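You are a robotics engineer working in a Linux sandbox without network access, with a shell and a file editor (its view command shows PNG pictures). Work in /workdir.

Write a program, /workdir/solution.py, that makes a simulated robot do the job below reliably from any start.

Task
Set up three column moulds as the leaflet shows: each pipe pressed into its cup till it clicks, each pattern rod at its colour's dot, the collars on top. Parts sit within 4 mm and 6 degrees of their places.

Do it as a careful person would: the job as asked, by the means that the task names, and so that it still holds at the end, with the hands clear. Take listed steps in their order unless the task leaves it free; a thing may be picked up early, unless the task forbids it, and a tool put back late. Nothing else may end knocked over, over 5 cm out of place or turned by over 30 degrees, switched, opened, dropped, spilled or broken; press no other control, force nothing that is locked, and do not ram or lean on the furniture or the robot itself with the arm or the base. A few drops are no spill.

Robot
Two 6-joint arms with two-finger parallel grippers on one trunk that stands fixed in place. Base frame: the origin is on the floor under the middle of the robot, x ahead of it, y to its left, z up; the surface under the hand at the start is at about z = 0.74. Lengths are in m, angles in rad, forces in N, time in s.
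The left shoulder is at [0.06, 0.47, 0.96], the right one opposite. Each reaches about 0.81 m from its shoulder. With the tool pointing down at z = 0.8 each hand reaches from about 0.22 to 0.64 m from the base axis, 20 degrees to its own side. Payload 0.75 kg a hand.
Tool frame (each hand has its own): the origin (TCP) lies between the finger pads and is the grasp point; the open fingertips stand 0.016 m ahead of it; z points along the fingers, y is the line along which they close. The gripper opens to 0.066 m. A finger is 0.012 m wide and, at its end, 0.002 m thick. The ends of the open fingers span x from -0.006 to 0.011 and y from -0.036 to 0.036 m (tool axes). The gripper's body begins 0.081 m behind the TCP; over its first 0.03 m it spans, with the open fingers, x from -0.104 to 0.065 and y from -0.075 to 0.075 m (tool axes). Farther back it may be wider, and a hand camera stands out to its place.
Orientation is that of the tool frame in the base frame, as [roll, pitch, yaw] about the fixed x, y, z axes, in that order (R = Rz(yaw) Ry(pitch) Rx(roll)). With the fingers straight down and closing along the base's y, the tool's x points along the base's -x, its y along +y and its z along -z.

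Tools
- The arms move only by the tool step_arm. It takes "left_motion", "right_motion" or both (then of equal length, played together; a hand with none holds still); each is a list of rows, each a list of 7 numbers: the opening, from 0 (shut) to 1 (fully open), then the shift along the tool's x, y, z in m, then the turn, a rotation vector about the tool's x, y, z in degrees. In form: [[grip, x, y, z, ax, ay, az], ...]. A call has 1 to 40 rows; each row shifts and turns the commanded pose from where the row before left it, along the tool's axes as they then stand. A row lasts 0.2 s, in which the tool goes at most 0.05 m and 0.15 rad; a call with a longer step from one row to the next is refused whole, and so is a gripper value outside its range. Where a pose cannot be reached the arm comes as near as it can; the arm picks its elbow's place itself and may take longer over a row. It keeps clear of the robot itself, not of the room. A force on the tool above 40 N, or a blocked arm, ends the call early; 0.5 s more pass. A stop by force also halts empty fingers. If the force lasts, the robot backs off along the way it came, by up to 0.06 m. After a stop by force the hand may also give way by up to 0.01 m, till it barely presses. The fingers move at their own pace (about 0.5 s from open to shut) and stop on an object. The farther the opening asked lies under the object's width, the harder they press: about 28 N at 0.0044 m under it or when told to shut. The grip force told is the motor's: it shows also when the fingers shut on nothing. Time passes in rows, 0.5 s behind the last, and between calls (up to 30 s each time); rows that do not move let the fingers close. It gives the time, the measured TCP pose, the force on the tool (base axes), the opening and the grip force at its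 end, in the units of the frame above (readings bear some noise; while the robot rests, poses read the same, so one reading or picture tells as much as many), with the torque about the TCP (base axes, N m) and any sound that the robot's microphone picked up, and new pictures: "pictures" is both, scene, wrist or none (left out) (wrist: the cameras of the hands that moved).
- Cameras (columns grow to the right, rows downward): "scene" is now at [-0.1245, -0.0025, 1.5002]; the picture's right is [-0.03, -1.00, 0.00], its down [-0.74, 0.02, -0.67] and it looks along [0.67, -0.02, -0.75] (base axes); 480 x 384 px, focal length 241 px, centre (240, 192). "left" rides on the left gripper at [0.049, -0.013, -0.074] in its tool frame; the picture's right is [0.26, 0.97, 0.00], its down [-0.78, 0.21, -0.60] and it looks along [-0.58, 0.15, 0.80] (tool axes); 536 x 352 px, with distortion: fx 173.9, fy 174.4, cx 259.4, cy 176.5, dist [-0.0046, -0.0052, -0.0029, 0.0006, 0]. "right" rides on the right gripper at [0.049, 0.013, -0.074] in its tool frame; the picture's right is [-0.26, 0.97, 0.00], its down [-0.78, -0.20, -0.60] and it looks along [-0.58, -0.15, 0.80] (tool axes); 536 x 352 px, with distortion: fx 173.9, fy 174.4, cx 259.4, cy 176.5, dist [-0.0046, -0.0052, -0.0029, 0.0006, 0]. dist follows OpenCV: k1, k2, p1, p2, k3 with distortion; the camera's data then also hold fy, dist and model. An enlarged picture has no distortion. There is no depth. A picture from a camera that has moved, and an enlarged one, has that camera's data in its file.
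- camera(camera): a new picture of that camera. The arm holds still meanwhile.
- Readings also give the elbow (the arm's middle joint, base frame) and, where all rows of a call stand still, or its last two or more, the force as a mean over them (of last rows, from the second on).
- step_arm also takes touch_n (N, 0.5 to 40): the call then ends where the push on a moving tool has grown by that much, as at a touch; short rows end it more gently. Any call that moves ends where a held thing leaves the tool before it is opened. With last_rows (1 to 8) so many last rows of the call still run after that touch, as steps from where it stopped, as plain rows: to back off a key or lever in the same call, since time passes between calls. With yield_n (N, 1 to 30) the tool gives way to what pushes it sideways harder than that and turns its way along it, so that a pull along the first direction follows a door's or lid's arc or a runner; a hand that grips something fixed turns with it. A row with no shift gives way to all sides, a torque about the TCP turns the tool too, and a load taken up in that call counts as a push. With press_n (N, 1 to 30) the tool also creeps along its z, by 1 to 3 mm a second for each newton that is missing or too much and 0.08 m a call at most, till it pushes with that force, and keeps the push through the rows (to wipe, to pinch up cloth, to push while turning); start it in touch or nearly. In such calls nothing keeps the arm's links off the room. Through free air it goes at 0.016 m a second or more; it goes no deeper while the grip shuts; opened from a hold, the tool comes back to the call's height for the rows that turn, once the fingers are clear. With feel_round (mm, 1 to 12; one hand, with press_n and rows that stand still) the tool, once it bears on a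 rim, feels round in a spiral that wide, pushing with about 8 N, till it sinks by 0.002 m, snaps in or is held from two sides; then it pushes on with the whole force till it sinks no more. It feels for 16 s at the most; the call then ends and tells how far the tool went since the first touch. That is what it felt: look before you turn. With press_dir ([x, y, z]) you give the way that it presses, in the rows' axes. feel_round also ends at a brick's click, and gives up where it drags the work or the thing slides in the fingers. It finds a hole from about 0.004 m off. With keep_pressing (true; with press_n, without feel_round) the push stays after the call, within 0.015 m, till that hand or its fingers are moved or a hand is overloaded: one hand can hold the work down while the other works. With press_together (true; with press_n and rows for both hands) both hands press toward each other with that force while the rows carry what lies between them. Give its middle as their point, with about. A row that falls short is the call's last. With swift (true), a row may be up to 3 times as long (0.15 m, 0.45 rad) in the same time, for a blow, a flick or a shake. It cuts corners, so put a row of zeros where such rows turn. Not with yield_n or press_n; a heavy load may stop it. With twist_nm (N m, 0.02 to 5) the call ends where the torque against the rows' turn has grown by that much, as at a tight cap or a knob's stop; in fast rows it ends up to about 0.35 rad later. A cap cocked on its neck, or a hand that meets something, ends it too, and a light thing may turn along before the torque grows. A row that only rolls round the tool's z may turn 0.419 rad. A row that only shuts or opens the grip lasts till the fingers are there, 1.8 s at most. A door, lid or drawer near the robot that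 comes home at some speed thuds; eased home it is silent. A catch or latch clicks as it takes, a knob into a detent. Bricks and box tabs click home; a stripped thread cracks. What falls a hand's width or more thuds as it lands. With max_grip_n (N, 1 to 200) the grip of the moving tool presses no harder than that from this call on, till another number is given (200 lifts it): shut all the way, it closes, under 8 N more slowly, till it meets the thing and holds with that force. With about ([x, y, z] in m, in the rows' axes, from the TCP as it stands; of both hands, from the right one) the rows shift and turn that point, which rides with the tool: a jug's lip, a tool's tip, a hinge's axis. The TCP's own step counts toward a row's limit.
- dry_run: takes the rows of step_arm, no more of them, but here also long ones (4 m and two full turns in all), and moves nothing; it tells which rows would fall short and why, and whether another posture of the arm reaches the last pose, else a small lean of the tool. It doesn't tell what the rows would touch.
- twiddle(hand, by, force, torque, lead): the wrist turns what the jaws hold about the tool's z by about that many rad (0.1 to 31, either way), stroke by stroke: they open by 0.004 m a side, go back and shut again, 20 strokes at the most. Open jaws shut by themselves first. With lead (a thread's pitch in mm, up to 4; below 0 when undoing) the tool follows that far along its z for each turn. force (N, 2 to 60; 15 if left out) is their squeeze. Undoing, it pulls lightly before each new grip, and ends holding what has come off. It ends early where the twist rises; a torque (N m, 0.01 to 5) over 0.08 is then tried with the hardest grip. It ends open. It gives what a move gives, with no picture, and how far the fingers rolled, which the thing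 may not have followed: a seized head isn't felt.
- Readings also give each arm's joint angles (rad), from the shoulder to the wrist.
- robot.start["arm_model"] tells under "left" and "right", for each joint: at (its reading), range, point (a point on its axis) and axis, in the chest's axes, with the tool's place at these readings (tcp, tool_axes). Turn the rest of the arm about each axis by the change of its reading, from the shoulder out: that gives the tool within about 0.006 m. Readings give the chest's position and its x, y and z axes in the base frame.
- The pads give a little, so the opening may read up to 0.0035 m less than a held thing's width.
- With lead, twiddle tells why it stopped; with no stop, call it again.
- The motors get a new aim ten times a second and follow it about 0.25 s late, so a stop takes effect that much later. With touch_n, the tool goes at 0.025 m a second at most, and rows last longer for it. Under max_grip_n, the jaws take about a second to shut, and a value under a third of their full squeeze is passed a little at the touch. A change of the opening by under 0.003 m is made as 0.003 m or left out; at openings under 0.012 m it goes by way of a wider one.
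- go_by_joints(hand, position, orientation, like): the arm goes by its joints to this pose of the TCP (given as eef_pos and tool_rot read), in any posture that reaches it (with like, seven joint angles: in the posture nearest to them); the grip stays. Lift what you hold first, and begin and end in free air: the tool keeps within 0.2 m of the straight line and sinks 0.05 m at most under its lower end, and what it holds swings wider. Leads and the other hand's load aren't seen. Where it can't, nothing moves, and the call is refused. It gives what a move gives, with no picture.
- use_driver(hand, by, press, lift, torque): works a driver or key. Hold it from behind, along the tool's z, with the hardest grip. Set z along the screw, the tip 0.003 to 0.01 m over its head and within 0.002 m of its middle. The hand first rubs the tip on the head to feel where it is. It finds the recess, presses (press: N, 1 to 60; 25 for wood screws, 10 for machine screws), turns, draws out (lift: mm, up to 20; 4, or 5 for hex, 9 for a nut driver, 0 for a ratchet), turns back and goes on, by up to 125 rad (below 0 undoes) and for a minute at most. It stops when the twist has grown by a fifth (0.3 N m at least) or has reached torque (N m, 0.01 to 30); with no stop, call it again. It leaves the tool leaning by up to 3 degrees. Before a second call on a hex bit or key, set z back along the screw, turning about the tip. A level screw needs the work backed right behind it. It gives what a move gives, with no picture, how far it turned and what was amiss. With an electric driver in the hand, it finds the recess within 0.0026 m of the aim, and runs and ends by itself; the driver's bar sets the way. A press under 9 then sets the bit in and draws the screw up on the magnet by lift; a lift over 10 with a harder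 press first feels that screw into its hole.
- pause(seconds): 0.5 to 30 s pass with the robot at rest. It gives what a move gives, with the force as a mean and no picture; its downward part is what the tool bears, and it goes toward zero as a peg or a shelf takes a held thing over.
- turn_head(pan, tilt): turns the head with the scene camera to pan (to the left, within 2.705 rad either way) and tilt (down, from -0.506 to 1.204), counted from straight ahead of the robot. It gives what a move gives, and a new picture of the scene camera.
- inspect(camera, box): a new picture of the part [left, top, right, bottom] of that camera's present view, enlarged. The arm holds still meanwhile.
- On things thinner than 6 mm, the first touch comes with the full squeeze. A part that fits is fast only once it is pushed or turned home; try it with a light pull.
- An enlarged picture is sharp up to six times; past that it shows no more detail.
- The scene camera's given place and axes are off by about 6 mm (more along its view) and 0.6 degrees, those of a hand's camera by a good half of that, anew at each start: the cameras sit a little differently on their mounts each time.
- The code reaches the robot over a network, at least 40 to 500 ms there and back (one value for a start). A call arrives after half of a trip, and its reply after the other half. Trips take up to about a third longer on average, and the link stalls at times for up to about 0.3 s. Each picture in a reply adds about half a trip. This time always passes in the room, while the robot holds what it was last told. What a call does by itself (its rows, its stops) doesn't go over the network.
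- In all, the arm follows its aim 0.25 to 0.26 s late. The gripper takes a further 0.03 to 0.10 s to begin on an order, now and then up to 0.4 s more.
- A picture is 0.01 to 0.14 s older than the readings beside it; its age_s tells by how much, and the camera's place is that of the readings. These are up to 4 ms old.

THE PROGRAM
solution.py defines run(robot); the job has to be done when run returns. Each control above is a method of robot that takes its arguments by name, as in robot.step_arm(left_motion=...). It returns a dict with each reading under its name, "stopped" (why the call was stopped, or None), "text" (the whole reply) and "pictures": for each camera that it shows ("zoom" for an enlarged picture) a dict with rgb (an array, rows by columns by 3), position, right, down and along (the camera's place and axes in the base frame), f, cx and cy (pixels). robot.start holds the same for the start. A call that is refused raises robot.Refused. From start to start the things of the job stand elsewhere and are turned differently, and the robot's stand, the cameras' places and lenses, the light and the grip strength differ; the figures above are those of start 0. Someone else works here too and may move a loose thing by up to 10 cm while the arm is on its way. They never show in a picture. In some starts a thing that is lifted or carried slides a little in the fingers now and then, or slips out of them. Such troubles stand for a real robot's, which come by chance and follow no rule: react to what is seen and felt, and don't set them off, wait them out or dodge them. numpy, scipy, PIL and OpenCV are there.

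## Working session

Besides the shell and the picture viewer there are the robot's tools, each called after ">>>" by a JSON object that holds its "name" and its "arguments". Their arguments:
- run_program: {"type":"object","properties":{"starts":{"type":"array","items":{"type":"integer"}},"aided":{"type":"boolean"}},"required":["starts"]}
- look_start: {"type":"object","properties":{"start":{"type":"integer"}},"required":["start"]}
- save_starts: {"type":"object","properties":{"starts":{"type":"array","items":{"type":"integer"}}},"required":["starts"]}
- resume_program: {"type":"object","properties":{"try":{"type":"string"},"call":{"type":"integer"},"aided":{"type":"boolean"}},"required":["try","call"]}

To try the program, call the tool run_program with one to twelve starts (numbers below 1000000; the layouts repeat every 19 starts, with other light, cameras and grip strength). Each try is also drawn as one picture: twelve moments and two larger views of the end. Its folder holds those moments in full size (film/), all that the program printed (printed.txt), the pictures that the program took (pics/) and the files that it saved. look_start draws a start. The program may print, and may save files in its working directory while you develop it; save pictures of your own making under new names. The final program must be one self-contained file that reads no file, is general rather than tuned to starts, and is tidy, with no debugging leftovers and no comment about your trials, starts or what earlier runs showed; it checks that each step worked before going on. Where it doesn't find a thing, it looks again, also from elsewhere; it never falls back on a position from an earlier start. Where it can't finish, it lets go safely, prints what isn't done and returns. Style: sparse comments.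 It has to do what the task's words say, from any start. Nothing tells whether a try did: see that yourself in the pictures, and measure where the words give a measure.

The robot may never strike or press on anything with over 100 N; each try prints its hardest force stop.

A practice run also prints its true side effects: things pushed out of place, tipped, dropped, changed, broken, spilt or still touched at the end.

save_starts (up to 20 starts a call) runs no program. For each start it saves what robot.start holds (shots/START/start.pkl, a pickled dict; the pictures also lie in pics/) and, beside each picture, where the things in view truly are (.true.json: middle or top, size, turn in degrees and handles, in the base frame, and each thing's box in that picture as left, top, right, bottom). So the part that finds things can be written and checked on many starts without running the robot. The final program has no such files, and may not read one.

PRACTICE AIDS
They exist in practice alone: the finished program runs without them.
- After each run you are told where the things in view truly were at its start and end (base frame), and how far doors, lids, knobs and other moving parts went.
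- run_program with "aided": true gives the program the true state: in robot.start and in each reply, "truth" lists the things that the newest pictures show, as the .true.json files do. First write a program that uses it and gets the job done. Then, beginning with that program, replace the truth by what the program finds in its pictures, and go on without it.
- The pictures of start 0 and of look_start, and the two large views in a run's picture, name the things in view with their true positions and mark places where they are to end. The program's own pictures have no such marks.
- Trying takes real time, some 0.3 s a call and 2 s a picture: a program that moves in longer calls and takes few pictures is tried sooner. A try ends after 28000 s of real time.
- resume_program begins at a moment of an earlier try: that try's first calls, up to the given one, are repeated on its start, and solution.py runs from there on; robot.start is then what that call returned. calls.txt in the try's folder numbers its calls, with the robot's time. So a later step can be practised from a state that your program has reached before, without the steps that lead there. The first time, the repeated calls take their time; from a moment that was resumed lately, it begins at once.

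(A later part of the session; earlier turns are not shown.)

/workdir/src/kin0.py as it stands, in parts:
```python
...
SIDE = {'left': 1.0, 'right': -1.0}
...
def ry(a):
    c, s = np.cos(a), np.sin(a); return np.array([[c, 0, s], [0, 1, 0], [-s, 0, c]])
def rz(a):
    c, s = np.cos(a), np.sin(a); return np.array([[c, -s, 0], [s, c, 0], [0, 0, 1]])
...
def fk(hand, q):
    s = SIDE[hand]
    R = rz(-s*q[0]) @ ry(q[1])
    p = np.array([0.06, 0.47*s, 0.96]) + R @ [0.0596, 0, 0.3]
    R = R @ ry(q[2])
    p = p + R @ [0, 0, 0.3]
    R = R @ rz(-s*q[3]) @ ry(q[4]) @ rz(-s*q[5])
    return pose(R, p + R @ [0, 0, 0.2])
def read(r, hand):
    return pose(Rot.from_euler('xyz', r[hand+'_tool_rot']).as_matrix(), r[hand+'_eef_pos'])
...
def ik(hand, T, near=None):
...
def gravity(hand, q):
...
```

View /workdir/m.png

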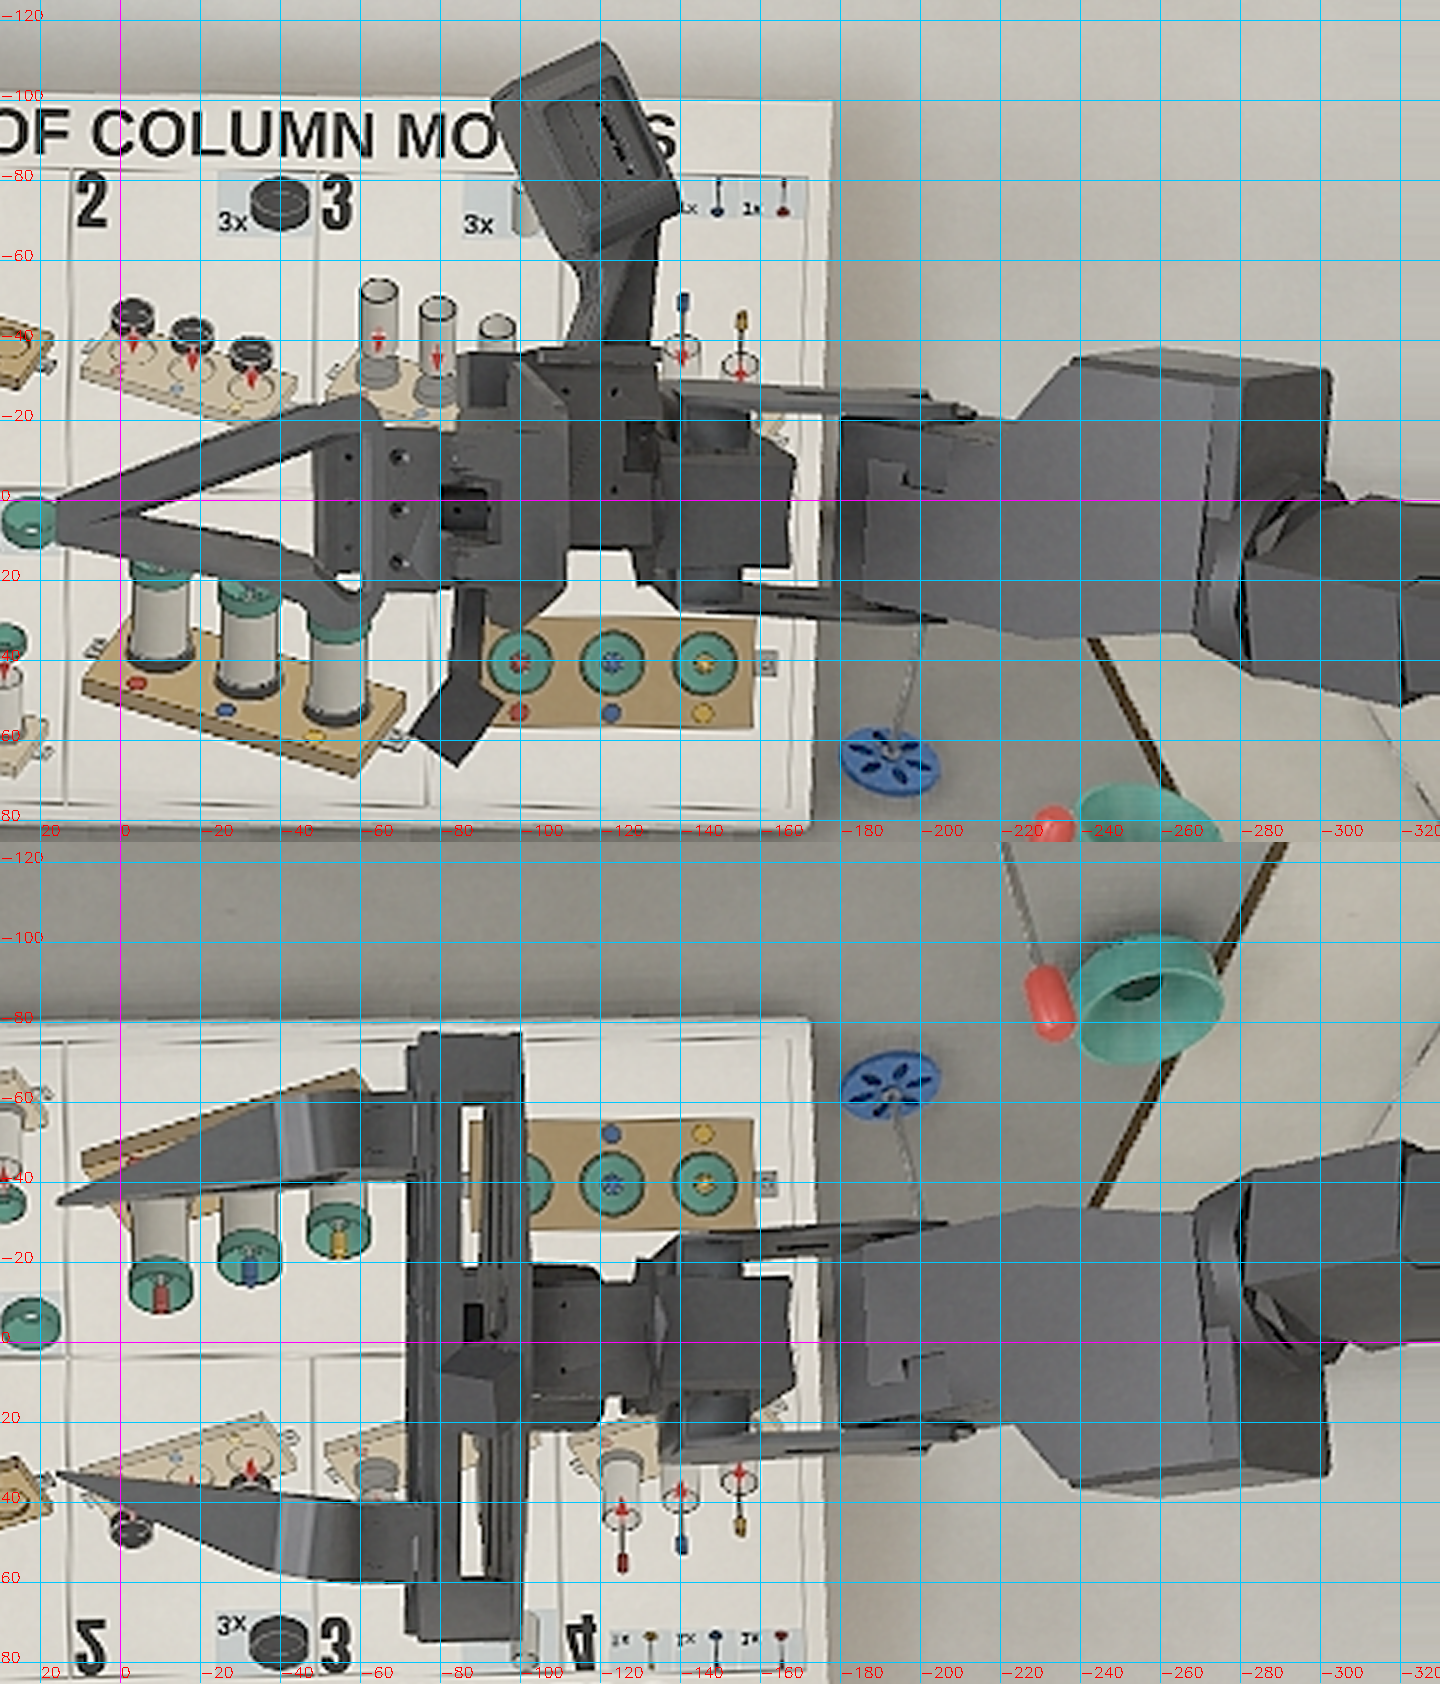

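```bash
cd /workdir
df -h /workdir | tail -1; cat > t.py <<'E'
exec(open('cal.py').read().split("if __name__")[0])
from scipy.optimize import least_squares
def fkold(hand,q):
    T=fk(hand,q); T[:3,3]+=rz(-SIDE[hand]*q[0])@ry(q[1])@[0.0004,0,0]; return T
Ls=[pickle.load(open(f'runs/005_start{s}/log.pkl','rb')) for s in (1,2)]
D=[]
for L in Ls:
    for h in SIDE:
        prev=None
        for pi,qc,r in L:
            qc=ik(h,fkold(h,qc[h]),qc[h]); qm=ik(h,read(r,h),qc)
            if prev is not None and prev[0]==pi: D.append((pi,qc,qm,prev[1],gravity(h,qm)))
            prev=(pi,qm)
pi,qc,qm,qp,g=[np.array(a) for a in zip(*D)]
for j in range(6):
    def f(x):
        c=x[0]+x[1]*g[:,j]; w=x[2]+x[3]*np.abs(g[:,j])
        return np.r_[np.clip((qp-qc)[:,j]*1e3,c-w,c+w)-(qm-qc)[:,j]*1e3,x[[0,1,3]]*[0.5,0.02,0.1]]
    s=least_squares(f,[0,2,4,0]); print(j,s.x,s.fun.std(),[s.fun[:-3][pi==k].mean().round(1) for k in range(3)])
p=json.load(open('runs/003_start0/pics/004_zoom.json')); im=cv2.imread('runs/003_start0/pics/004_zoom.png',0).astype(float)
col=im[:,230:250].mean(1); d=np.diff(col); print([(i,round(d[i])) for i in np.argsort(-abs(d))[:60] if i<45 or i>320])
for v,z in ((33,1.005),(35,1.005),(338,0.74),(340,0.74)):
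    r=np.array(p['along'])+np.array(p['down'])*(v-p['cy'])/p['f']; print(v,np.array(p['position'])+r*(z-1.5)/r[2])
E
python3 t.py
```

```text
/dev/vda        252G  1.5G   80G   2% /
0 [-0.09  0.    4.88  0.  ] 1.7978228041111801 [np.float64(-0.3), np.float64(0.5), np.float64(0.1)]
1 [0.76 2.75 2.21 1.6 ] 1.6868800335785372 [np.float64(0.2), np.float64(-0.4), np.float64(-0.2)]
2 [-24.7    9.3   39.96  -9.19] 4.152553828083534 [np.float64(2.3), np.float64(-1.9), np.float64(-1.1)]
3 [-0.34  9.96  2.5   0.8 ] 2.6529087548890193 [np.float64(-0.1), np.float64(-0.3), np.float64(0.2)]
4 [ 6.43 -9.42  3.02 -3.25] 4.581739720063756 [np.float64(-2.6), np.float64(4.8), np.float64(0.9)]
5 [  0.05 106.54   4.37 -24.26] 3.3012204799100617 [np.float64(-0.0), np.float64(0.5), np.float64(-0.2)]
[(np.int64(333), -94), (np.int64(38), 94), (np.int64(334), 93), (np.int64(342), -72), (np.int64(340), -53), (np.int64(321), 27), (np.int64(39), -18), (np.int64(44), 18), (np.int64(335), -16), (np.int64(332), 11)]
33 [ 0.89 -0.03  1.01]
35 [ 0.89 -0.03  1.01]
338 [ 0.74 -0.03  0.74]
340 [ 0.73 -0.03  0.74]
```

```bash
cd /workdir && ls -la . src runs && cat src/kin0.py
```

```text
.:
total 4052
drwxr-xr-x  7 agent agent    4096 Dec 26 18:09 .
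drwxr-xr-x 22 root  root     4096 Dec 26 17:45 ..
-rw-r--r--  1 agent agent    4524 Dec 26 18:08 ba.py
-rw-r--r--  1 agent agent  131340 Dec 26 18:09 ba0.pkl
-rw-r--r--  1 agent agent    4750 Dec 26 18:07 cal.py
-rw-r--r--  1 agent agent     684 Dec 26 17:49 lay.py
-rw-r--r--  1 agent agent    1124 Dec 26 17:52 lay2.py
-rw-r--r--  1 agent agent 2870609 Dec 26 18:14 m.png
-rw-r--r--  1 agent agent 1062105 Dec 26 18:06 m2.png
-rw-r--r--  1 agent agent     632 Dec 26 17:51 mont.py
drwxr-xr-x  2 agent agent    4096 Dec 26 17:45 pics
-rw-r--r--  1 agent agent    1173 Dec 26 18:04 plot.py
drwxr-xr-x  8 agent agent    4096 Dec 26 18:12 runs
drwxr-xr-x 21 agent agent    4096 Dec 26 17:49 shots
-rw-r--r--  1 agent agent    5563 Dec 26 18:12 solution.py
drwxr-xr-x  2 agent agent    4096 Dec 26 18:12 src
drwxr-xr-x  3 agent agent    4096 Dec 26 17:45 start0
-rw-r--r--  1 agent agent    1289 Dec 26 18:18 t.py

runs:
total 32
drwxr-xr-x 8 agent agent 4096 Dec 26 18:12 .
drwxr-xr-x 7 agent agent 4096 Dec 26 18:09 ..
drwxr-xr-x 3 agent agent 4096 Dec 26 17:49 002_start1
drwxr-xr-x 4 agent agent 4096 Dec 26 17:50 003_start0
drwxr-xr-x 4 agent agent 4096 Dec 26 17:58 004_start0
drwxr-xr-x 4 agent agent 4096 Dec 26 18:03 005_start1
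drwxr-xr-x 4 agent agent 4096 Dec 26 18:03 005_start2
drwxr-xr-x 4 agent agent 4096 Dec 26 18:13 006_start0

src:
total 32
drwxr-xr-x 2 agent agent 4096 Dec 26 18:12 .
drwxr-xr-x 7 agent agent 4096 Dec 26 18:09 ..
-rw-r--r-- 1 agent agent 2673 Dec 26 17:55 exp1.py
-rw-r--r-- 1 agent agent  918 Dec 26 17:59 exp2.py
-rw-r--r-- 1 agent agent 2223 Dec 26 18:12 exp3.py
-rw-r--r-- 1 agent agent 3340 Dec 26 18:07 kin0.py
-rw-r--r-- 1 agent agent 4929 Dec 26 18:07 vis0.py
import numpy as np, json, pickle
from scipy.spatial.transform import Rotation as Rot
SIDE = {'left': 1.0, 'right': -1.0}
def rx(a):
    c, s = np.cos(a), np.sin(a); return np.array([[1, 0, 0], [0, c, -s], [0, s, c]])
def ry(a):
    c, s = np.cos(a), np.sin(a); return np.array([[c, 0, s], [0, 1, 0], [-s, 0, c]])
def rz(a):
    c, s = np.cos(a), np.sin(a); return np.array([[c, -s, 0], [s, c, 0], [0, 0, 1]])
def pose(R, p):
    T = np.eye(4); T[:3, :3] = R; T[:3, 3] = p; return T
def fk(hand, q):
    s = SIDE[hand]
    R = rz(-s*q[0]) @ ry(q[1])
    p = np.array([0.06, 0.47*s, 0.96]) + R @ [0.0596, 0, 0.3]
    R = R @ ry(q[2])
    p = p + R @ [0, 0, 0.3]
    R = R @ rz(-s*q[3]) @ ry(q[4]) @ rz(-s*q[5])
    return pose(R, p + R @ [0, 0, 0.2])
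def read(r, hand):
    return pose(Rot.from_euler('xyz', r[hand+'_tool_rot']).as_matrix(), r[hand+'_eef_pos'])
def joints(r, hand):
    return np.delete(np.array(r[hand+'_joint angles']), 2)
LO = np.array([-3.054, -1.815, 0.25, -3.054, -1.832, -3.054])
HI = np.array([3.054, 1.2217, 3.106, 3.054, 2.199, 3.054])
UP = np.hypot(0.0596, 0.3); KINK = np.arctan2(0.0596, 0.3)
def wrap(a):
    return (a + np.pi) % (2*np.pi) - np.pi
def ik(hand, T, near=None):
    s = SIDE[hand]
    w = T[:3, 3] - 0.2*T[:3, 2] - [0.06, 0.47*s, 0.96]
    az, r = np.arctan2(w[1], w[0]), np.hypot(w[0], w[1])
    d = np.hypot(r, w[2])
    c = (d*d - UP*UP - 0.09)/(2*UP*0.3)
    if abs(c) > 1: return None
    bend = np.arccos(c)
    q1 = np.arctan2(r, w[2]) - np.arctan2(0.3*np.sin(bend), UP + 0.3*c) - KINK
    q2 = bend + KINK
    M = (rz(az) @ ry(q1 + q2)).T @ T[:3, :3]
    b = np.arccos(np.clip(M[2, 2], -1, 1))
    a, g = np.arctan2(M[1, 2], M[0, 2]), np.arctan2(M[2, 1], -M[2, 0])
    sols = [np.array([-s*az, q1, q2, wrap(-s*a), b, wrap(-s*g)]), np.array([-s*az, q1, q2, wrap(-s*(a+np.pi)), -b, wrap(-s*(g+np.pi))])]
    if near is None: return sols[0]
    return min(sols, key=lambda q: np.abs(q-near).sum())
def tool(hand, p, tilt, roll=0.0, yaw=0.0):
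    s = SIDE[hand]
    az = np.arctan2(p[1]-0.47*s, p[0]-0.06) + np.radians(yaw)
    return pose(rz(az) @ ry(np.pi-np.radians(tilt)) @ rz(np.radians(roll)), p)
def row(A, B, grip):
    D = np.linalg.inv(A) @ B
    return [grip, *D[:3,3].tolist(), *np.degrees(Rot.from_matrix(D[:3,:3]).as_rotvec()).tolist()]
def goto(robot, hand, T):
    return robot.go_by_joints(hand=hand, position=T[:3,3].tolist(), orientation=Rot.from_matrix(T[:3,:3]).as_euler('xyz').tolist())
def frames(hand, q):
    s = SIDE[hand]
    o = np.array([0.06, 0.47*s, 0.96])
    R0 = rz(-s*q[0]); R1 = R0 @ ry(q[1]); e = o + R1 @ [0.0596, 0, 0.3]
    R2 = R1 @ ry(q[2]); w = e + 0.3*R2[:, 2]
    R3 = R2 @ rz(-s*q[3]); R4 = R3 @ ry(q[4]); R5 = R4 @ rz(-s*q[5])
    pts = np.array([o, o, e, w, w, w]); ax = np.array([[0, 0, -s], R0[:, 1], R0[:, 1], -s*R2[:, 2], R3[:, 1], -s*R4[:, 2]])
    return pts, ax, pose(R5, w + 0.2*R5[:, 2])
def jac(hand, q):
    pts, ax, T = frames(hand, q)
    return np.vstack([np.cross(ax, T[:3, 3]-pts).T, ax.T])
def gravity(hand, q):
    pts, ax, T = frames(hand, q)
    o, e, w = pts[1], pts[2], pts[3]
    C = [(0.55*e+0.45*o, 0.8, 2), (0.55*w+0.45*e, 0.75, 3), (w+0.09*T[:3,2]-0.012*T[:3,0], 0.75, 6)]
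    tau = np.zeros(6)
    for c, m, n in C:
        tau[:n] += np.einsum('ij,ij->i', np.cross(c-pts[:n], [0, 0, -9.81*m]), ax[:n])
    return tau
```

```bash
cd /workdir && cat src/vis0.py && cat cal.py && cat lay.py
```

```text
import cv2
TABLE=0.74
DIM=dict(bl=0.272,bw=0.107,bh=0.016,pitch=0.089,rec_x=0.009,rec_r=0.031,dot_x=-0.039,dot_r=0.009,
 cup_r=0.029,cup_h=0.022,cup_ri=0.0255,pipe_r=0.025,pipe_ri=0.0225,pipe_h=0.1,col_r=0.029,col_h=0.028,hole_r=0.009,hole_z=0.010,
 disk_r=0.021,disk_h=0.004,knob_r=0.006,knob_z=0.115,rod_h=0.14)
TINT={'dark':(-.58,-.58,-.58),'white':(.58,.58,.58),'teal':(-.81,.5,.31),'wood':(.71,0,-.71),'red':(.81,-.41,-.41),
      'blue':(-.62,-.15,.77),'yellow':(.5,.3,-.81),'any':(0,0,0)}
class View:
    def __init__(s,pic):
        s.rgb=pic['rgb'].astype('f4'); s.f=np.array([pic['f'],pic.get('fy',pic['f'])]); s.c=np.array([pic['cx'],pic['cy']])-0.5
        s.dist=np.array(pic.get('dist',np.zeros(5)))
        R=np.array([pic['right'],pic['down'],pic['along']]).T
        s.told=pose(Rot.from_matrix(R).as_matrix(),pic['position']); s.T=s.told.copy()
        s.size=np.array(s.rgb.shape[1::-1]); s.mask=None
    def pix(s,Xc):
        x=Xc[...,:2]/np.maximum(Xc[...,2:],1e-4)
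        if s.dist.any():
            k1,k2,p1,p2,_=s.dist; r2=np.minimum((x*x).sum(-1,keepdims=True),4.0); xy=2*x[...,:1]*x[...,1:]
            x=x*(1+k1*r2+k2*r2*r2)+np.concatenate([p1*xy+p2*(r2+2*x[...,:1]**2),p2*xy+p1*(r2+2*x[...,1:]**2)],-1)
        return x*s.f+s.c
    def project(s,X):
        return s.pix((X-s.T[:3,3])@s.T[:3,:3])
    def sample(s,u,im=None):
        sh=u.shape[:-1]; u=u.reshape(sh[0],-1,2).astype('f4')
        return cv2.remap(s.rgb if im is None else im,u,None,cv2.INTER_CUBIC,borderMode=cv2.BORDER_REPLICATE).reshape(*sh,-1)
def ring(r,z,n,c=(0,0)):
    a=(np.arange(n)+0.5)*2*np.pi/n; e=np.c_[np.cos(a),np.sin(a),0*a]
    return e*r+[c[0],c[1],z],np.c_[-e[:,1],e[:,0],0*a],e
def line(a,b,n):
    a,b=np.array(a,float),np.array(b,float)
    return a+(b-a)*((np.arange(n)+0.5)/n)[:,None],np.tile((b-a)/np.linalg.norm(b-a),(n,1))
def cylinder(eye,r,z0,z1,tint,n,ends=(True,True),inner=False):
    out=[]; mid=[0,0,(z0+z1)/2]
    for z,cap,use in ((z0,eye[2]<z0,ends[0]),(z1,eye[2]>z1,ends[1])):
        if not use: continue
        P,T,e=ring(r,z,n); front=e@eye>r
        out.append((P,T,mid,tint,front!=cap))
        if inner: out.append((P,T,mid,'any',front&cap))
    d=np.hypot(*eye[:2]); m=max(2,int(n*(z1-z0)/(6.3*r)))
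    for sg in (1,-1):
        a=np.arctan2(eye[1],eye[0])+sg*np.arccos(min(1,r/d)); p=[r*np.cos(a),r*np.sin(a)]
        out.append((*line([*p,z0],[*p,z1],m),mid,tint,np.full(m,d>r)))
    return out
def curves(kind,eye,D=DIM):
    if kind=='cup':
        return cylinder(eye,D['cup_r'],0,D['cup_h'],'dark',60)
    if kind=='pipe':
        out=cylinder(eye,D['pipe_r'],0,D['pipe_h'],'white',48)
        for z,cap in ((0,eye[2]<0),(D['pipe_h'],eye[2]>D['pipe_h'])):
            out.append((*ring(D['pipe_ri'],z,36)[:2],[0,0,z],'dark',np.full(36,cap)))
        return out
    if kind=='collar':
        return cylinder(eye,D['col_r'],0,D['col_h'],'teal',60)+[(*ring(D['hole_r'],D['hole_z'],20)[:2],[0,0,D['hole_z']],'dark',np.ones(20,bool))]
    if kind=='board':
        x,y,h=D['bw']/2,D['bl']/2,D['bh']; C=[(x,y),(-x,y),(-x,-y),(x,-y)]; out=[]
        for k in range(4):
            a,b=C[k],C[(k+1)%4]; n=20 if k%2==0 else 48; m=np.add(a,b)/2
            front=(eye[:2]-m)@m>0
            out.append((*line([*a,h],[*b,h],n),[0,0,h/2],'wood',np.full(n,not front)))
            out.append((*line([*a,h],[*b,h],n),[0,0,h/2],'white',np.full(n,front)))
            out.append((*line([*a,0],[*b,0],n),[0,0,h/2],'wood',np.full(n,front)))
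        for k,t in enumerate(('red','blue','yellow')):
            c=(D['dot_x'],(1-k)*D['pitch'])
            out.append((*ring(D['dot_r'],h,24,c)[:2],[*c,h],t,np.ones(24,bool)))
            c=(D['rec_x'],(1-k)*D['pitch'])
            out.append((*ring(D['rec_r'],h,40,c)[:2],[*c,h],'dark',np.ones(40,bool)))
        return out
    return cylinder(eye,D['disk_r'],0,D['disk_h'],kind,40)+cylinder(eye,D['knob_r'],D['knob_z']+0.004,D['rod_h']-0.004,kind,16,(False,False))
def gather(kind,eye,D=DIM):
    C=curves(kind,eye,D)
    P=np.vstack([c[0] for c in C]); T=np.vstack([c[1] for c in C])
    ref=np.vstack([np.tile(c[2],(len(c[0]),1)) for c in C]); tint=np.vstack([np.tile(TINT[c[3]],(len(c[0]),1)) for c in C])
    idx=np.concatenate([np.full(len(c[0]),i) for i,c in enumerate(C)])
    return P,T,ref,tint,np.concatenate([c[4] for c in C]),idx
def search(view,u,n,tint,R):
    k=np.arange(-R-1.5,R+1.51,0.5); t=n[:,::-1]*[1,-1]
    S=view.sample(u[:,None,None]+k[None,:,None,None]*n[:,None,None]+np.array([-1,0,1])[None,None,:,None]*t[:,None,None]).mean(2)
    G=S[:,:-2]-S[:,2:]; k=k[1:-1]
    g=np.where(tint.any(1)[:,None],np.einsum('nkc,nc->nk',G,tint),np.linalg.norm(G,axis=2))
    peak=(g[:,1:-1]>=g[:,:-2])&(g[:,1:-1]>g[:,2:])
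    i=np.argmax(np.where(peak,g[:,1:-1]*np.exp(-0.5*(k[1:-1]/(R+0.5))**2),-1),1)+1; j=np.arange(len(u))
    a,b,c=g[j,i-1],g[j,i],g[j,i+1]
    return k[i]+0.25*(a-c)/np.minimum(a-2*b+c,-1e-6),np.where(peak[j,i-1],b,0)
exec(open('src/kin0.py').read()+open('src/vis0.py').read())
import sys
np.set_printoptions(precision=2,suppress=True,linewidth=170)
def tw(T,d):
    return pose(Rot.from_rotvec(d[3:]).as_matrix()@T[:3,:3],T[:3,3]+d[:3])
KIND={'end cup':'cup','mould pipe':'pipe','pouring collar':'collar','red pattern rod':'red','blue pattern rod':'blue','yellow pattern rod':'yellow'}
def truth_objs(tr):
    O=[]
    for t in tr:
        if t['name'] not in KIND: continue
        k=KIND[t['name']]; c=np.array(t['centre'])
        if t['tilt']>45:
            R=rz(np.radians(t['yaw']+90))@ry(np.pi/2); O.append([k,pose(R,c-R[:,2]*0.05),True])
        else: O.append([k,pose(np.eye(3),[c[0],c[1],t['foot_top_z'][0]]),False])
    return O
def finger_mask(view,hand):
    L=np.array([(0,250),(40,215),(130,190),(205,150),(215,168),(185,325),(150,352),(0,352)],float)
    R=np.array([(314,120),(536,125),(536,352),(440,352),(375,260),(314,142)],float)
    m=np.zeros((352,536),'u1')
    for P in (L,R):
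        if hand=='left': P=P.copy(); P[:,0]=519-P[:,0]; P[P[:,0]<-5,0]=0; P[P[:,0]>515,0]=536; P[:,1]+=2
        cv2.fillPoly(m,[P.astype('i4')],1)
    m=cv2.dilate(m,np.ones((17,17),'u1'))
    g=np.stack(np.meshgrid(np.arange(view.size[0]),np.arange(view.size[1])),-1)
    u=((g-view.c)/view.f*[173.9,174.4]+[259,176]).astype('f4') if not view.dist.any() else g.astype('f4')
    return cv2.remap(m,u,None,cv2.INTER_NEAREST)
def edges(view,kind,T,D=DIM):
    eye=(view.T[:3,3]-T[:3,3])@T[:3,:3]
    P,Tn,ref,tint,ok,idx=gather(kind,eye,D)
    W=lambda A:A@T[:3,:3].T+T[:3,3]
    X=W(P); u=view.project(X); t=view.project(W(P+1e-4*Tn))-u; t/=np.linalg.norm(t,axis=1,keepdims=True)+1e-12
    n=t[:,::-1]*[1,-1]; m=np.cross(P-eye,Tn); m/=np.linalg.norm(m,axis=1,keepdims=True); m*=np.sign(((P-ref)*m).sum(1))[:,None]
    n*=np.sign(((view.project(W(P+1e-4*m))-u)*n).sum(1))[:,None]
    Xc=(X-view.T[:3,3])@view.T[:3,:3]
    ok=ok&(Xc[:,2]>0.02)&(u>4).all(1)&(u<view.size-5).all(1)&((Xc[:,:2]**2).sum(1)<3*Xc[:,2]**2)
    if view.mask is not None:
        ui=np.clip(u,0,view.size-1).astype(int); ok&=view.mask[ui[:,1],ui[:,0]]==0
    return u,n,tint,ok,idx
def coarse(view,O,span=24,rolls=(-4,-2,0,2,4)):
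    E=[edges(view,k,T) for k,T,_ in O]
    u,n,tint=[np.vstack([e[i][e[3]] for e in E]) for i in range(3)]
    if len(u)<20: return
    z=view.f[0]/174 if view.f[0]<600 else 1
    im=cv2.GaussianBlur(view.rgb,(0,0),1.5*z); gx=cv2.Sobel(im,-1,1,0)/8*z; gy=cv2.Sobel(im,-1,0,1)/8*z
    x=np.c_[(u-view.c)/view.f,np.ones(len(u))]
    s=np.radians(np.arange(-6,6.1,0.6))
    G=np.array([(a,b,np.radians(c)) for a in s for b in s for c in rolls])
    Rm=Rot.from_rotvec(G).as_matrix(); y=np.einsum('gji,nj->gni',Rm,x); U=y[...,:2]/y[...,2:]*view.f+view.c
    g=-(view.sample(U,gx)*n[:,:1]+view.sample(U,gy)*n[:,1:]); sc=np.clip((g*tint).sum(-1),0,6).sum(1)
    view.T[:3,:3]=view.T[:3,:3]@Rm[np.argmax(sc)]
def draw(view,O,D=DIM,k=2):
    im=cv2.resize(view.rgb.astype('u1')[...,::-1],None,fx=k,fy=k,interpolation=cv2.INTER_CUBIC)
    for kind,T,_ in O:
        u,n,tint,ok,idx=edges(view,kind,T,D)
        for p in u[ok]: cv2.circle(im,tuple(((p+0.5)*k*16-8).astype(int)),12,(255,0,255),-1,cv2.LINE_AA,4)
    return im
def fit_cam(view,O,Rs=(8,5,3,2,2),D=DIM):
    for R in Rs:
        M=[]
        for kind,T,_ in O:
            u,n,tint,ok,idx=edges(view,kind,T,D)
            if ok.sum()<3: continue
            d,st=search(view,u[ok],n[ok],tint[ok],R); g=st>6
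            eye=(view.T[:3,3]-T[:3,3])@T[:3,:3]; X=gather(kind,eye,D)[0][ok]@T[:3,:3].T+T[:3,3]
            M.append((X[g],n[ok][g],(u[ok]+d[:,None]*n[ok])[g]))
        X,n,um=[np.vstack(a) for a in zip(*M)]
        for it in range(4):
            T0=view.T; f=lambda d:((view.pix((X-tw(T0,d)[:3,3])@tw(T0,d)[:3,:3])-um)*n).sum(1)
            r=f(np.zeros(6)); J=np.array([(f(1e-5*e)-r)/1e-5 for e in np.eye(6)]).T
            w=1/(1+(r/(R/4))**2); H=J.T@(J*w[:,None])+np.diag([1e3]*3+[1e2]*3)
            view.T=tw(T0,-np.linalg.solve(H,J.T@(w*r)))
    return len(r),np.median(np.abs(r)),H
if __name__=='__main__':
    L=pickle.load(open('runs/004_start0/log.pkl','rb'))
    O=truth_objs(L[0][1]['truth'])
    V=[]
    from PIL import Image
    for k in (9,10,11):
        p=json.load(open(f'runs/003_start0/pics/{k:03d}_zoom.json')); p['rgb']=np.array(Image.open(f'runs/003_start0/pics/{k:03d}_zoom.png').convert('RGB')); v=View(p); v.tag='scene'; V.append(v)
    for v in V:
        if v is not V[0]: v.T=V[0].T.copy()
        else:
            G=[]
        coarse(v,O,rolls=(0,))
    ims=[draw(v,O+[['board',pose(np.eye(3),[0.523,-0.126,0.74]),0]],k=1.5) for v in V]
    cv2.imwrite('m.png',np.hstack(ims))
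    for v in V: print(np.degrees(Rot.from_matrix(v.T[:3,:3]@v.told[:3,:3].T).as_rotvec()))
import json,pickle,glob
for s in range(19):
    T={}
    for c in ['scene','left','right']:
        for t in json.load(open(f'shots/{s}/pics/000_{c}.true.json'))['things']:
            T[(t['name'],tuple(t['centre']))]=t
    d=pickle.load(open(f'shots/{s}/start.pkl','rb'))
    print('== start',s,d['left_eef_pos'],d['right_eef_pos'],d['head pan, tilt'],d['pictures']['scene']['position'],d['pictures']['scene']['f'], d['chest position'])
    for k in sorted(T):
        t=T[k]
        if 'letter' in k[0]: continue
        print('   ',k[0],t['centre'],t['size'],t['yaw'],t['tilt'],{a:b for a,b in t.items() if a not in('name','centre','size','yaw','tilt','box','foot_top_z')} or '')
```

View /workdir/start0/pics/000_scene.png

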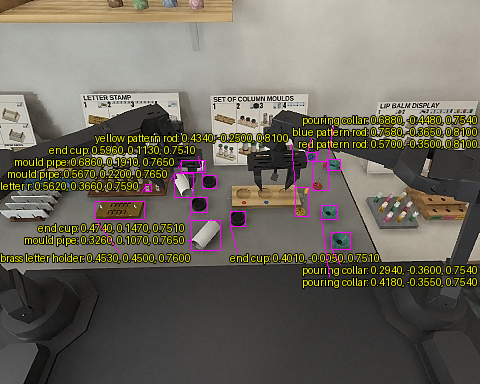

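```bash
cd /workdir && ls runs/003_start0/pics runs/004_start0/pics | head -100 && cat mont.py && cat src/exp1.py src/exp3.py && python3 mont.py m.png 3 1.3 runs/003_start0/pics/00[5-9]_zoom.png runs/003_start0/pics/01[01]_zoom.png
```

```text
runs/003_start0/pics:
000_left.json
000_left.png
000_right.json
000_right.png
000_scene.json
000_scene.png
003_scene.json
003_scene.png
004_zoom.json
004_zoom.png
005_zoom.json
005_zoom.png
006_zoom.json
006_zoom.png
007_zoom.json
007_zoom.png
008_zoom.json
008_zoom.png
009_zoom.json
009_zoom.png
010_zoom.json
010_zoom.png
011_zoom.json
011_zoom.png

runs/004_start0/pics:
000_left.json
000_left.png
000_right.json
000_right.png
000_scene.json
000_scene.png
049_right.json
049_right.png
051_right.json
051_right.png
054_right.json
054_right.png
056_right.json
056_right.png
057_zoom.json
057_zoom.png
060_right.json
060_right.png
061_zoom.json
061_zoom.png
063_right.json
063_right.png
065_right.json
065_right.png
068_right.json
068_right.png
069_zoom.json
069_zoom.png
071_right.json
071_right.png
072_zoom.json
072_zoom.png
074_right.json
074_right.png
077_right.json
077_right.png
079_right.json
079_right.png
082_right.json
082_right.png
083_zoom.json
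083_zoom.png
085_right.json
085_right.png
087_right.json
087_right.png
088_zoom.json
088_zoom.png
091_right.json
091_right.png
093_right.json
093_right.png
097_left.json
097_left.png
099_left.json
099_left.png
102_left.json
102_left.png
104_left.json
104_left.png
107_left.json
107_left.png
109_left.json
109_left.png
111_left.json
111_left.png
112_zoom.json
112_zoom.png
115_left.json
115_left.png
116_zoom.json
116_zoom.png
118_left.json
import sys
from PIL import Image, ImageDraw
def mont(files,out,cols=2,scale=1.0):
    ims=[Image.open(f).convert('RGB') for f in files]
    w=int(max(i.width for i in ims)*scale);h=int(max(i.height for i in ims)*scale)
    rows=(len(ims)+cols-1)//cols
    W=Image.new('RGB',(w*cols,h*rows))
    for k,i in enumerate(ims):
        i=i.resize((int(i.width*scale),int(i.height*scale)),Image.LANCZOS)
        ImageDraw.Draw(i).text((3,3),files[k].split('/')[-1],fill=(255,255,0))
        W.paste(i,((k%cols)*w,(k//cols)*h))
    W.save(out)
if __name__=='__main__':
    mont(sys.argv[4:],sys.argv[1],int(sys.argv[2]),float(sys.argv[3]))
def tool(hand, p, tilt, roll=0.0, yaw=0.0):
    s = SIDE[hand]
    az = np.arctan2(p[1]-0.47*s, p[0]-0.06) + np.radians(yaw)
    return pose(rz(az) @ ry(np.pi-np.radians(tilt)) @ rz(np.radians(roll)), p)
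LOG=[]
def keep(tag, r, rd=None):
    LOG.append((tag, r, rd))
def goto(robot, hand, T):
    return robot.go_by_joints(hand=hand, position=T[:3,3].tolist(), orientation=Rot.from_matrix(T[:3,:3]).as_euler('xyz').tolist())
def err(r, hand, T):
    M=read(r,hand)
    return np.round((M[:3,3]-T[:3,3])*1000,1), np.round(np.degrees(Rot.from_matrix(M[:3,:3]@T[:3,:3].T).as_rotvec()),2), r[hand+'_contact_force'], r['time_s']
def run(robot):
    keep('start',robot.start)
    goto(robot,'left',tool('left',[0.3,0.5,1.05],0))
    T=tool('right',[0.45,-0.15,0.98],10)
    r=goto(robot,'right',T); print('go',*err(r,'right',T))
    for i in range(3):
        r=robot.step_arm(right_motion=[[1,0,0,0,0,0,0]]); print('zero',*err(r,'right',T))
    for d in [(0.001,0,0)]*6+[(-0.001,0,0)]*6+[(0,0.001,0)]*6+[(0,-0.001,0)]*6+[(0,0,0.001)]*6+[(0,0,-0.001)]*6:
        r=robot.step_arm(right_motion=[[1,*d,0,0,0]]); print(d,*err(r,'right',T))
    for hand,poses in (('right',[([0.45,-0.15,0.98],0,0,0),([0.45,-0.15,0.98],0,0,-40),([0.45,-0.15,0.98],0,0,40),([0.45,-0.15,0.98],0,180,-40),([0.45,-0.15,0.94],20,0,0),
            ([0.5,-0.08,0.90],20,0,0),([0.52,-0.05,0.87],35,0,0),([0.52,-0.05,0.82],35,0,0),([0.52,-0.13,0.82],15,0,0),([0.52,-0.13,0.82],15,0,-30),([0.5,-0.05,0.98],30,0,0),([0.3,-0.1,0.95],0,0,0),([0.3,-0.25,0.98],0,0,0),
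            ([0.3,-0.36,0.88],0,0,0),([0.29,-0.36,0.80],0,0,0),([0.3,-0.36,0.98],0,0,0),([0.45,-0.15,0.98],0,0,0)]),
            ('left',[([0.4,0.15,0.98],0,0,0),([0.4,0.15,0.98],0,0,40),([0.4,0.15,0.98],0,180,40),([0.45,0.05,0.92],20,0,0),([0.5,0.0,0.86],35,0,0),([0.474,0.147,0.82],0,0,0),([0.474,0.147,0.79],0,0,0),([0.3,0.1,0.86],0,0,0),([0.4,0.15,0.98],0,0,0)])):
        for k,(p,t,ro,ya) in enumerate(poses):
            T=tool(hand,p,t,ro,ya)
            try: r=goto(robot,hand,T)
            except robot.Refused as e:
                print('refused',e); continue
            r=robot.step_arm(**{hand+'_motion':[[1,0,0,0,0,0,0]]},pictures='wrist')
            print(hand,k,*err(r,hand,T)); keep(hand,r)
            if (hand,k) in (('right',8),('right',14),('left',6),('left',7),('right',12)):
                keep('zoom'+hand,robot.inspect(camera=hand,box=[130,0,400,180]),r)
            if (hand,k) in (('right',4),('right',3),('right',7)):
                keep('zoomscene',robot.inspect(camera='scene',box=[210,100,350,212]),r)
        goto(robot,hand,tool(hand,[0.3,0.55*SIDE[hand],1.05],0))
    pickle.dump(LOG,open('log.pkl','wb'))
import time
def run(robot):
    L=[]; t0=time.time()
    goto(robot,'left',tool('left',[0.15,0.75,1.1],0))
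    cam=robot.start['pictures']['scene']; h='right'
    def zoom(c,w):
        d=np.array(c)-cam['position']; z=d@cam['along']; u=cam['cx']+cam['f']*(d@cam['right'])/z; v=cam['cy']+cam['f']*(d@cam['down'])/z
        return robot.inspect(camera='scene',box=[int(u-w),int(v-0.8*w),int(u+w),int(v+0.8*w)])
    p=np.array([0.42,-0.02,1.12])
    for ro in (0,90):
        # tool z square to the line of sight
        T=pose(rz(np.pi/2)@ry(np.pi/2)@rz(np.radians(35+ro)),p)
        r=goto(robot,h,T); r=robot.pause(seconds=0.5); L.append(('shape',r,zoom(p+[0,-0.12,0],75)))
    T=tool(h,[0.4,-0.2,0.98],0); r=goto(robot,h,T)
    for g in (1,0.66,0.33,0):
        r=robot.step_arm(right_motion=[[g,0,0,0,0,0,0]]*3,pictures='wrist'); L.append(('open',r,None))
    print('t',time.time()-t0,r['time_s'])
    for tilt,yaw in ((30,0),(15,40)):
        T=tool(h,[0.33,-0.12,0.80],tilt,0,yaw); r=goto(robot,h,tool(h,[0.33,-0.12,0.95],tilt,0,yaw)); r=goto(robot,h,T)
        d=T[:3,:3].T@[0,0,-0.004]
        r=robot.step_arm(right_motion=[[0,*d,0,0,0]]*12,touch_n=5); print(r['text']); 
        T=read(r,h); q0=joints(r,h); qc=ik(h,T); K=np.array([43,265,227,10.4,37,10.4])
        L.append(('touch',r,qc))
        for F in [(0,0,0),(0,0,5),(0,0,10),(0,0,15),(0,0,20),(3,0,20),(0,3,20),(-3,0,20),(0,-3,20),(0,0,25),(0,0,15),(0,0,5),(0,0,0)]:
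            q=qc-jac(h,q0)[:3].T@np.array(F)/K; B=fk(h,q); rows=[]
            for k in (1,2,3):
                M=fk(h,ik(h,T,q)+(q-ik(h,T,q))/(4-k)); rows.append(row(T,M,0)); T=M
            r=robot.step_arm(right_motion=rows); L.append(('press',r,q))
            print(F,r['right_contact_force'],r['right_wrist_torque'],r['right_eef_pos'],np.round((joints(r,h)-q)*1e3),np.round((joints(r,h)-q0)*1e3),r['stopped'])
        d=T[:3,:3].T@[0,0,0.03]
        r=robot.step_arm(right_motion=[[0,*d,0,0,0]]*3); T[2,3]+=0.09; print('lag after',np.round((joints(r,h)-ik(h,T))*1e3))
        r=robot.step_arm(right_motion=[[0,*(-d),0,0,0]]); T[2,3]-=0.03; print('lag after',np.round((joints(r,h)-ik(h,T))*1e3))
        print('t',time.time()-t0,r['time_s'])
    pickle.dump(L,open('log.pkl','wb'))
```

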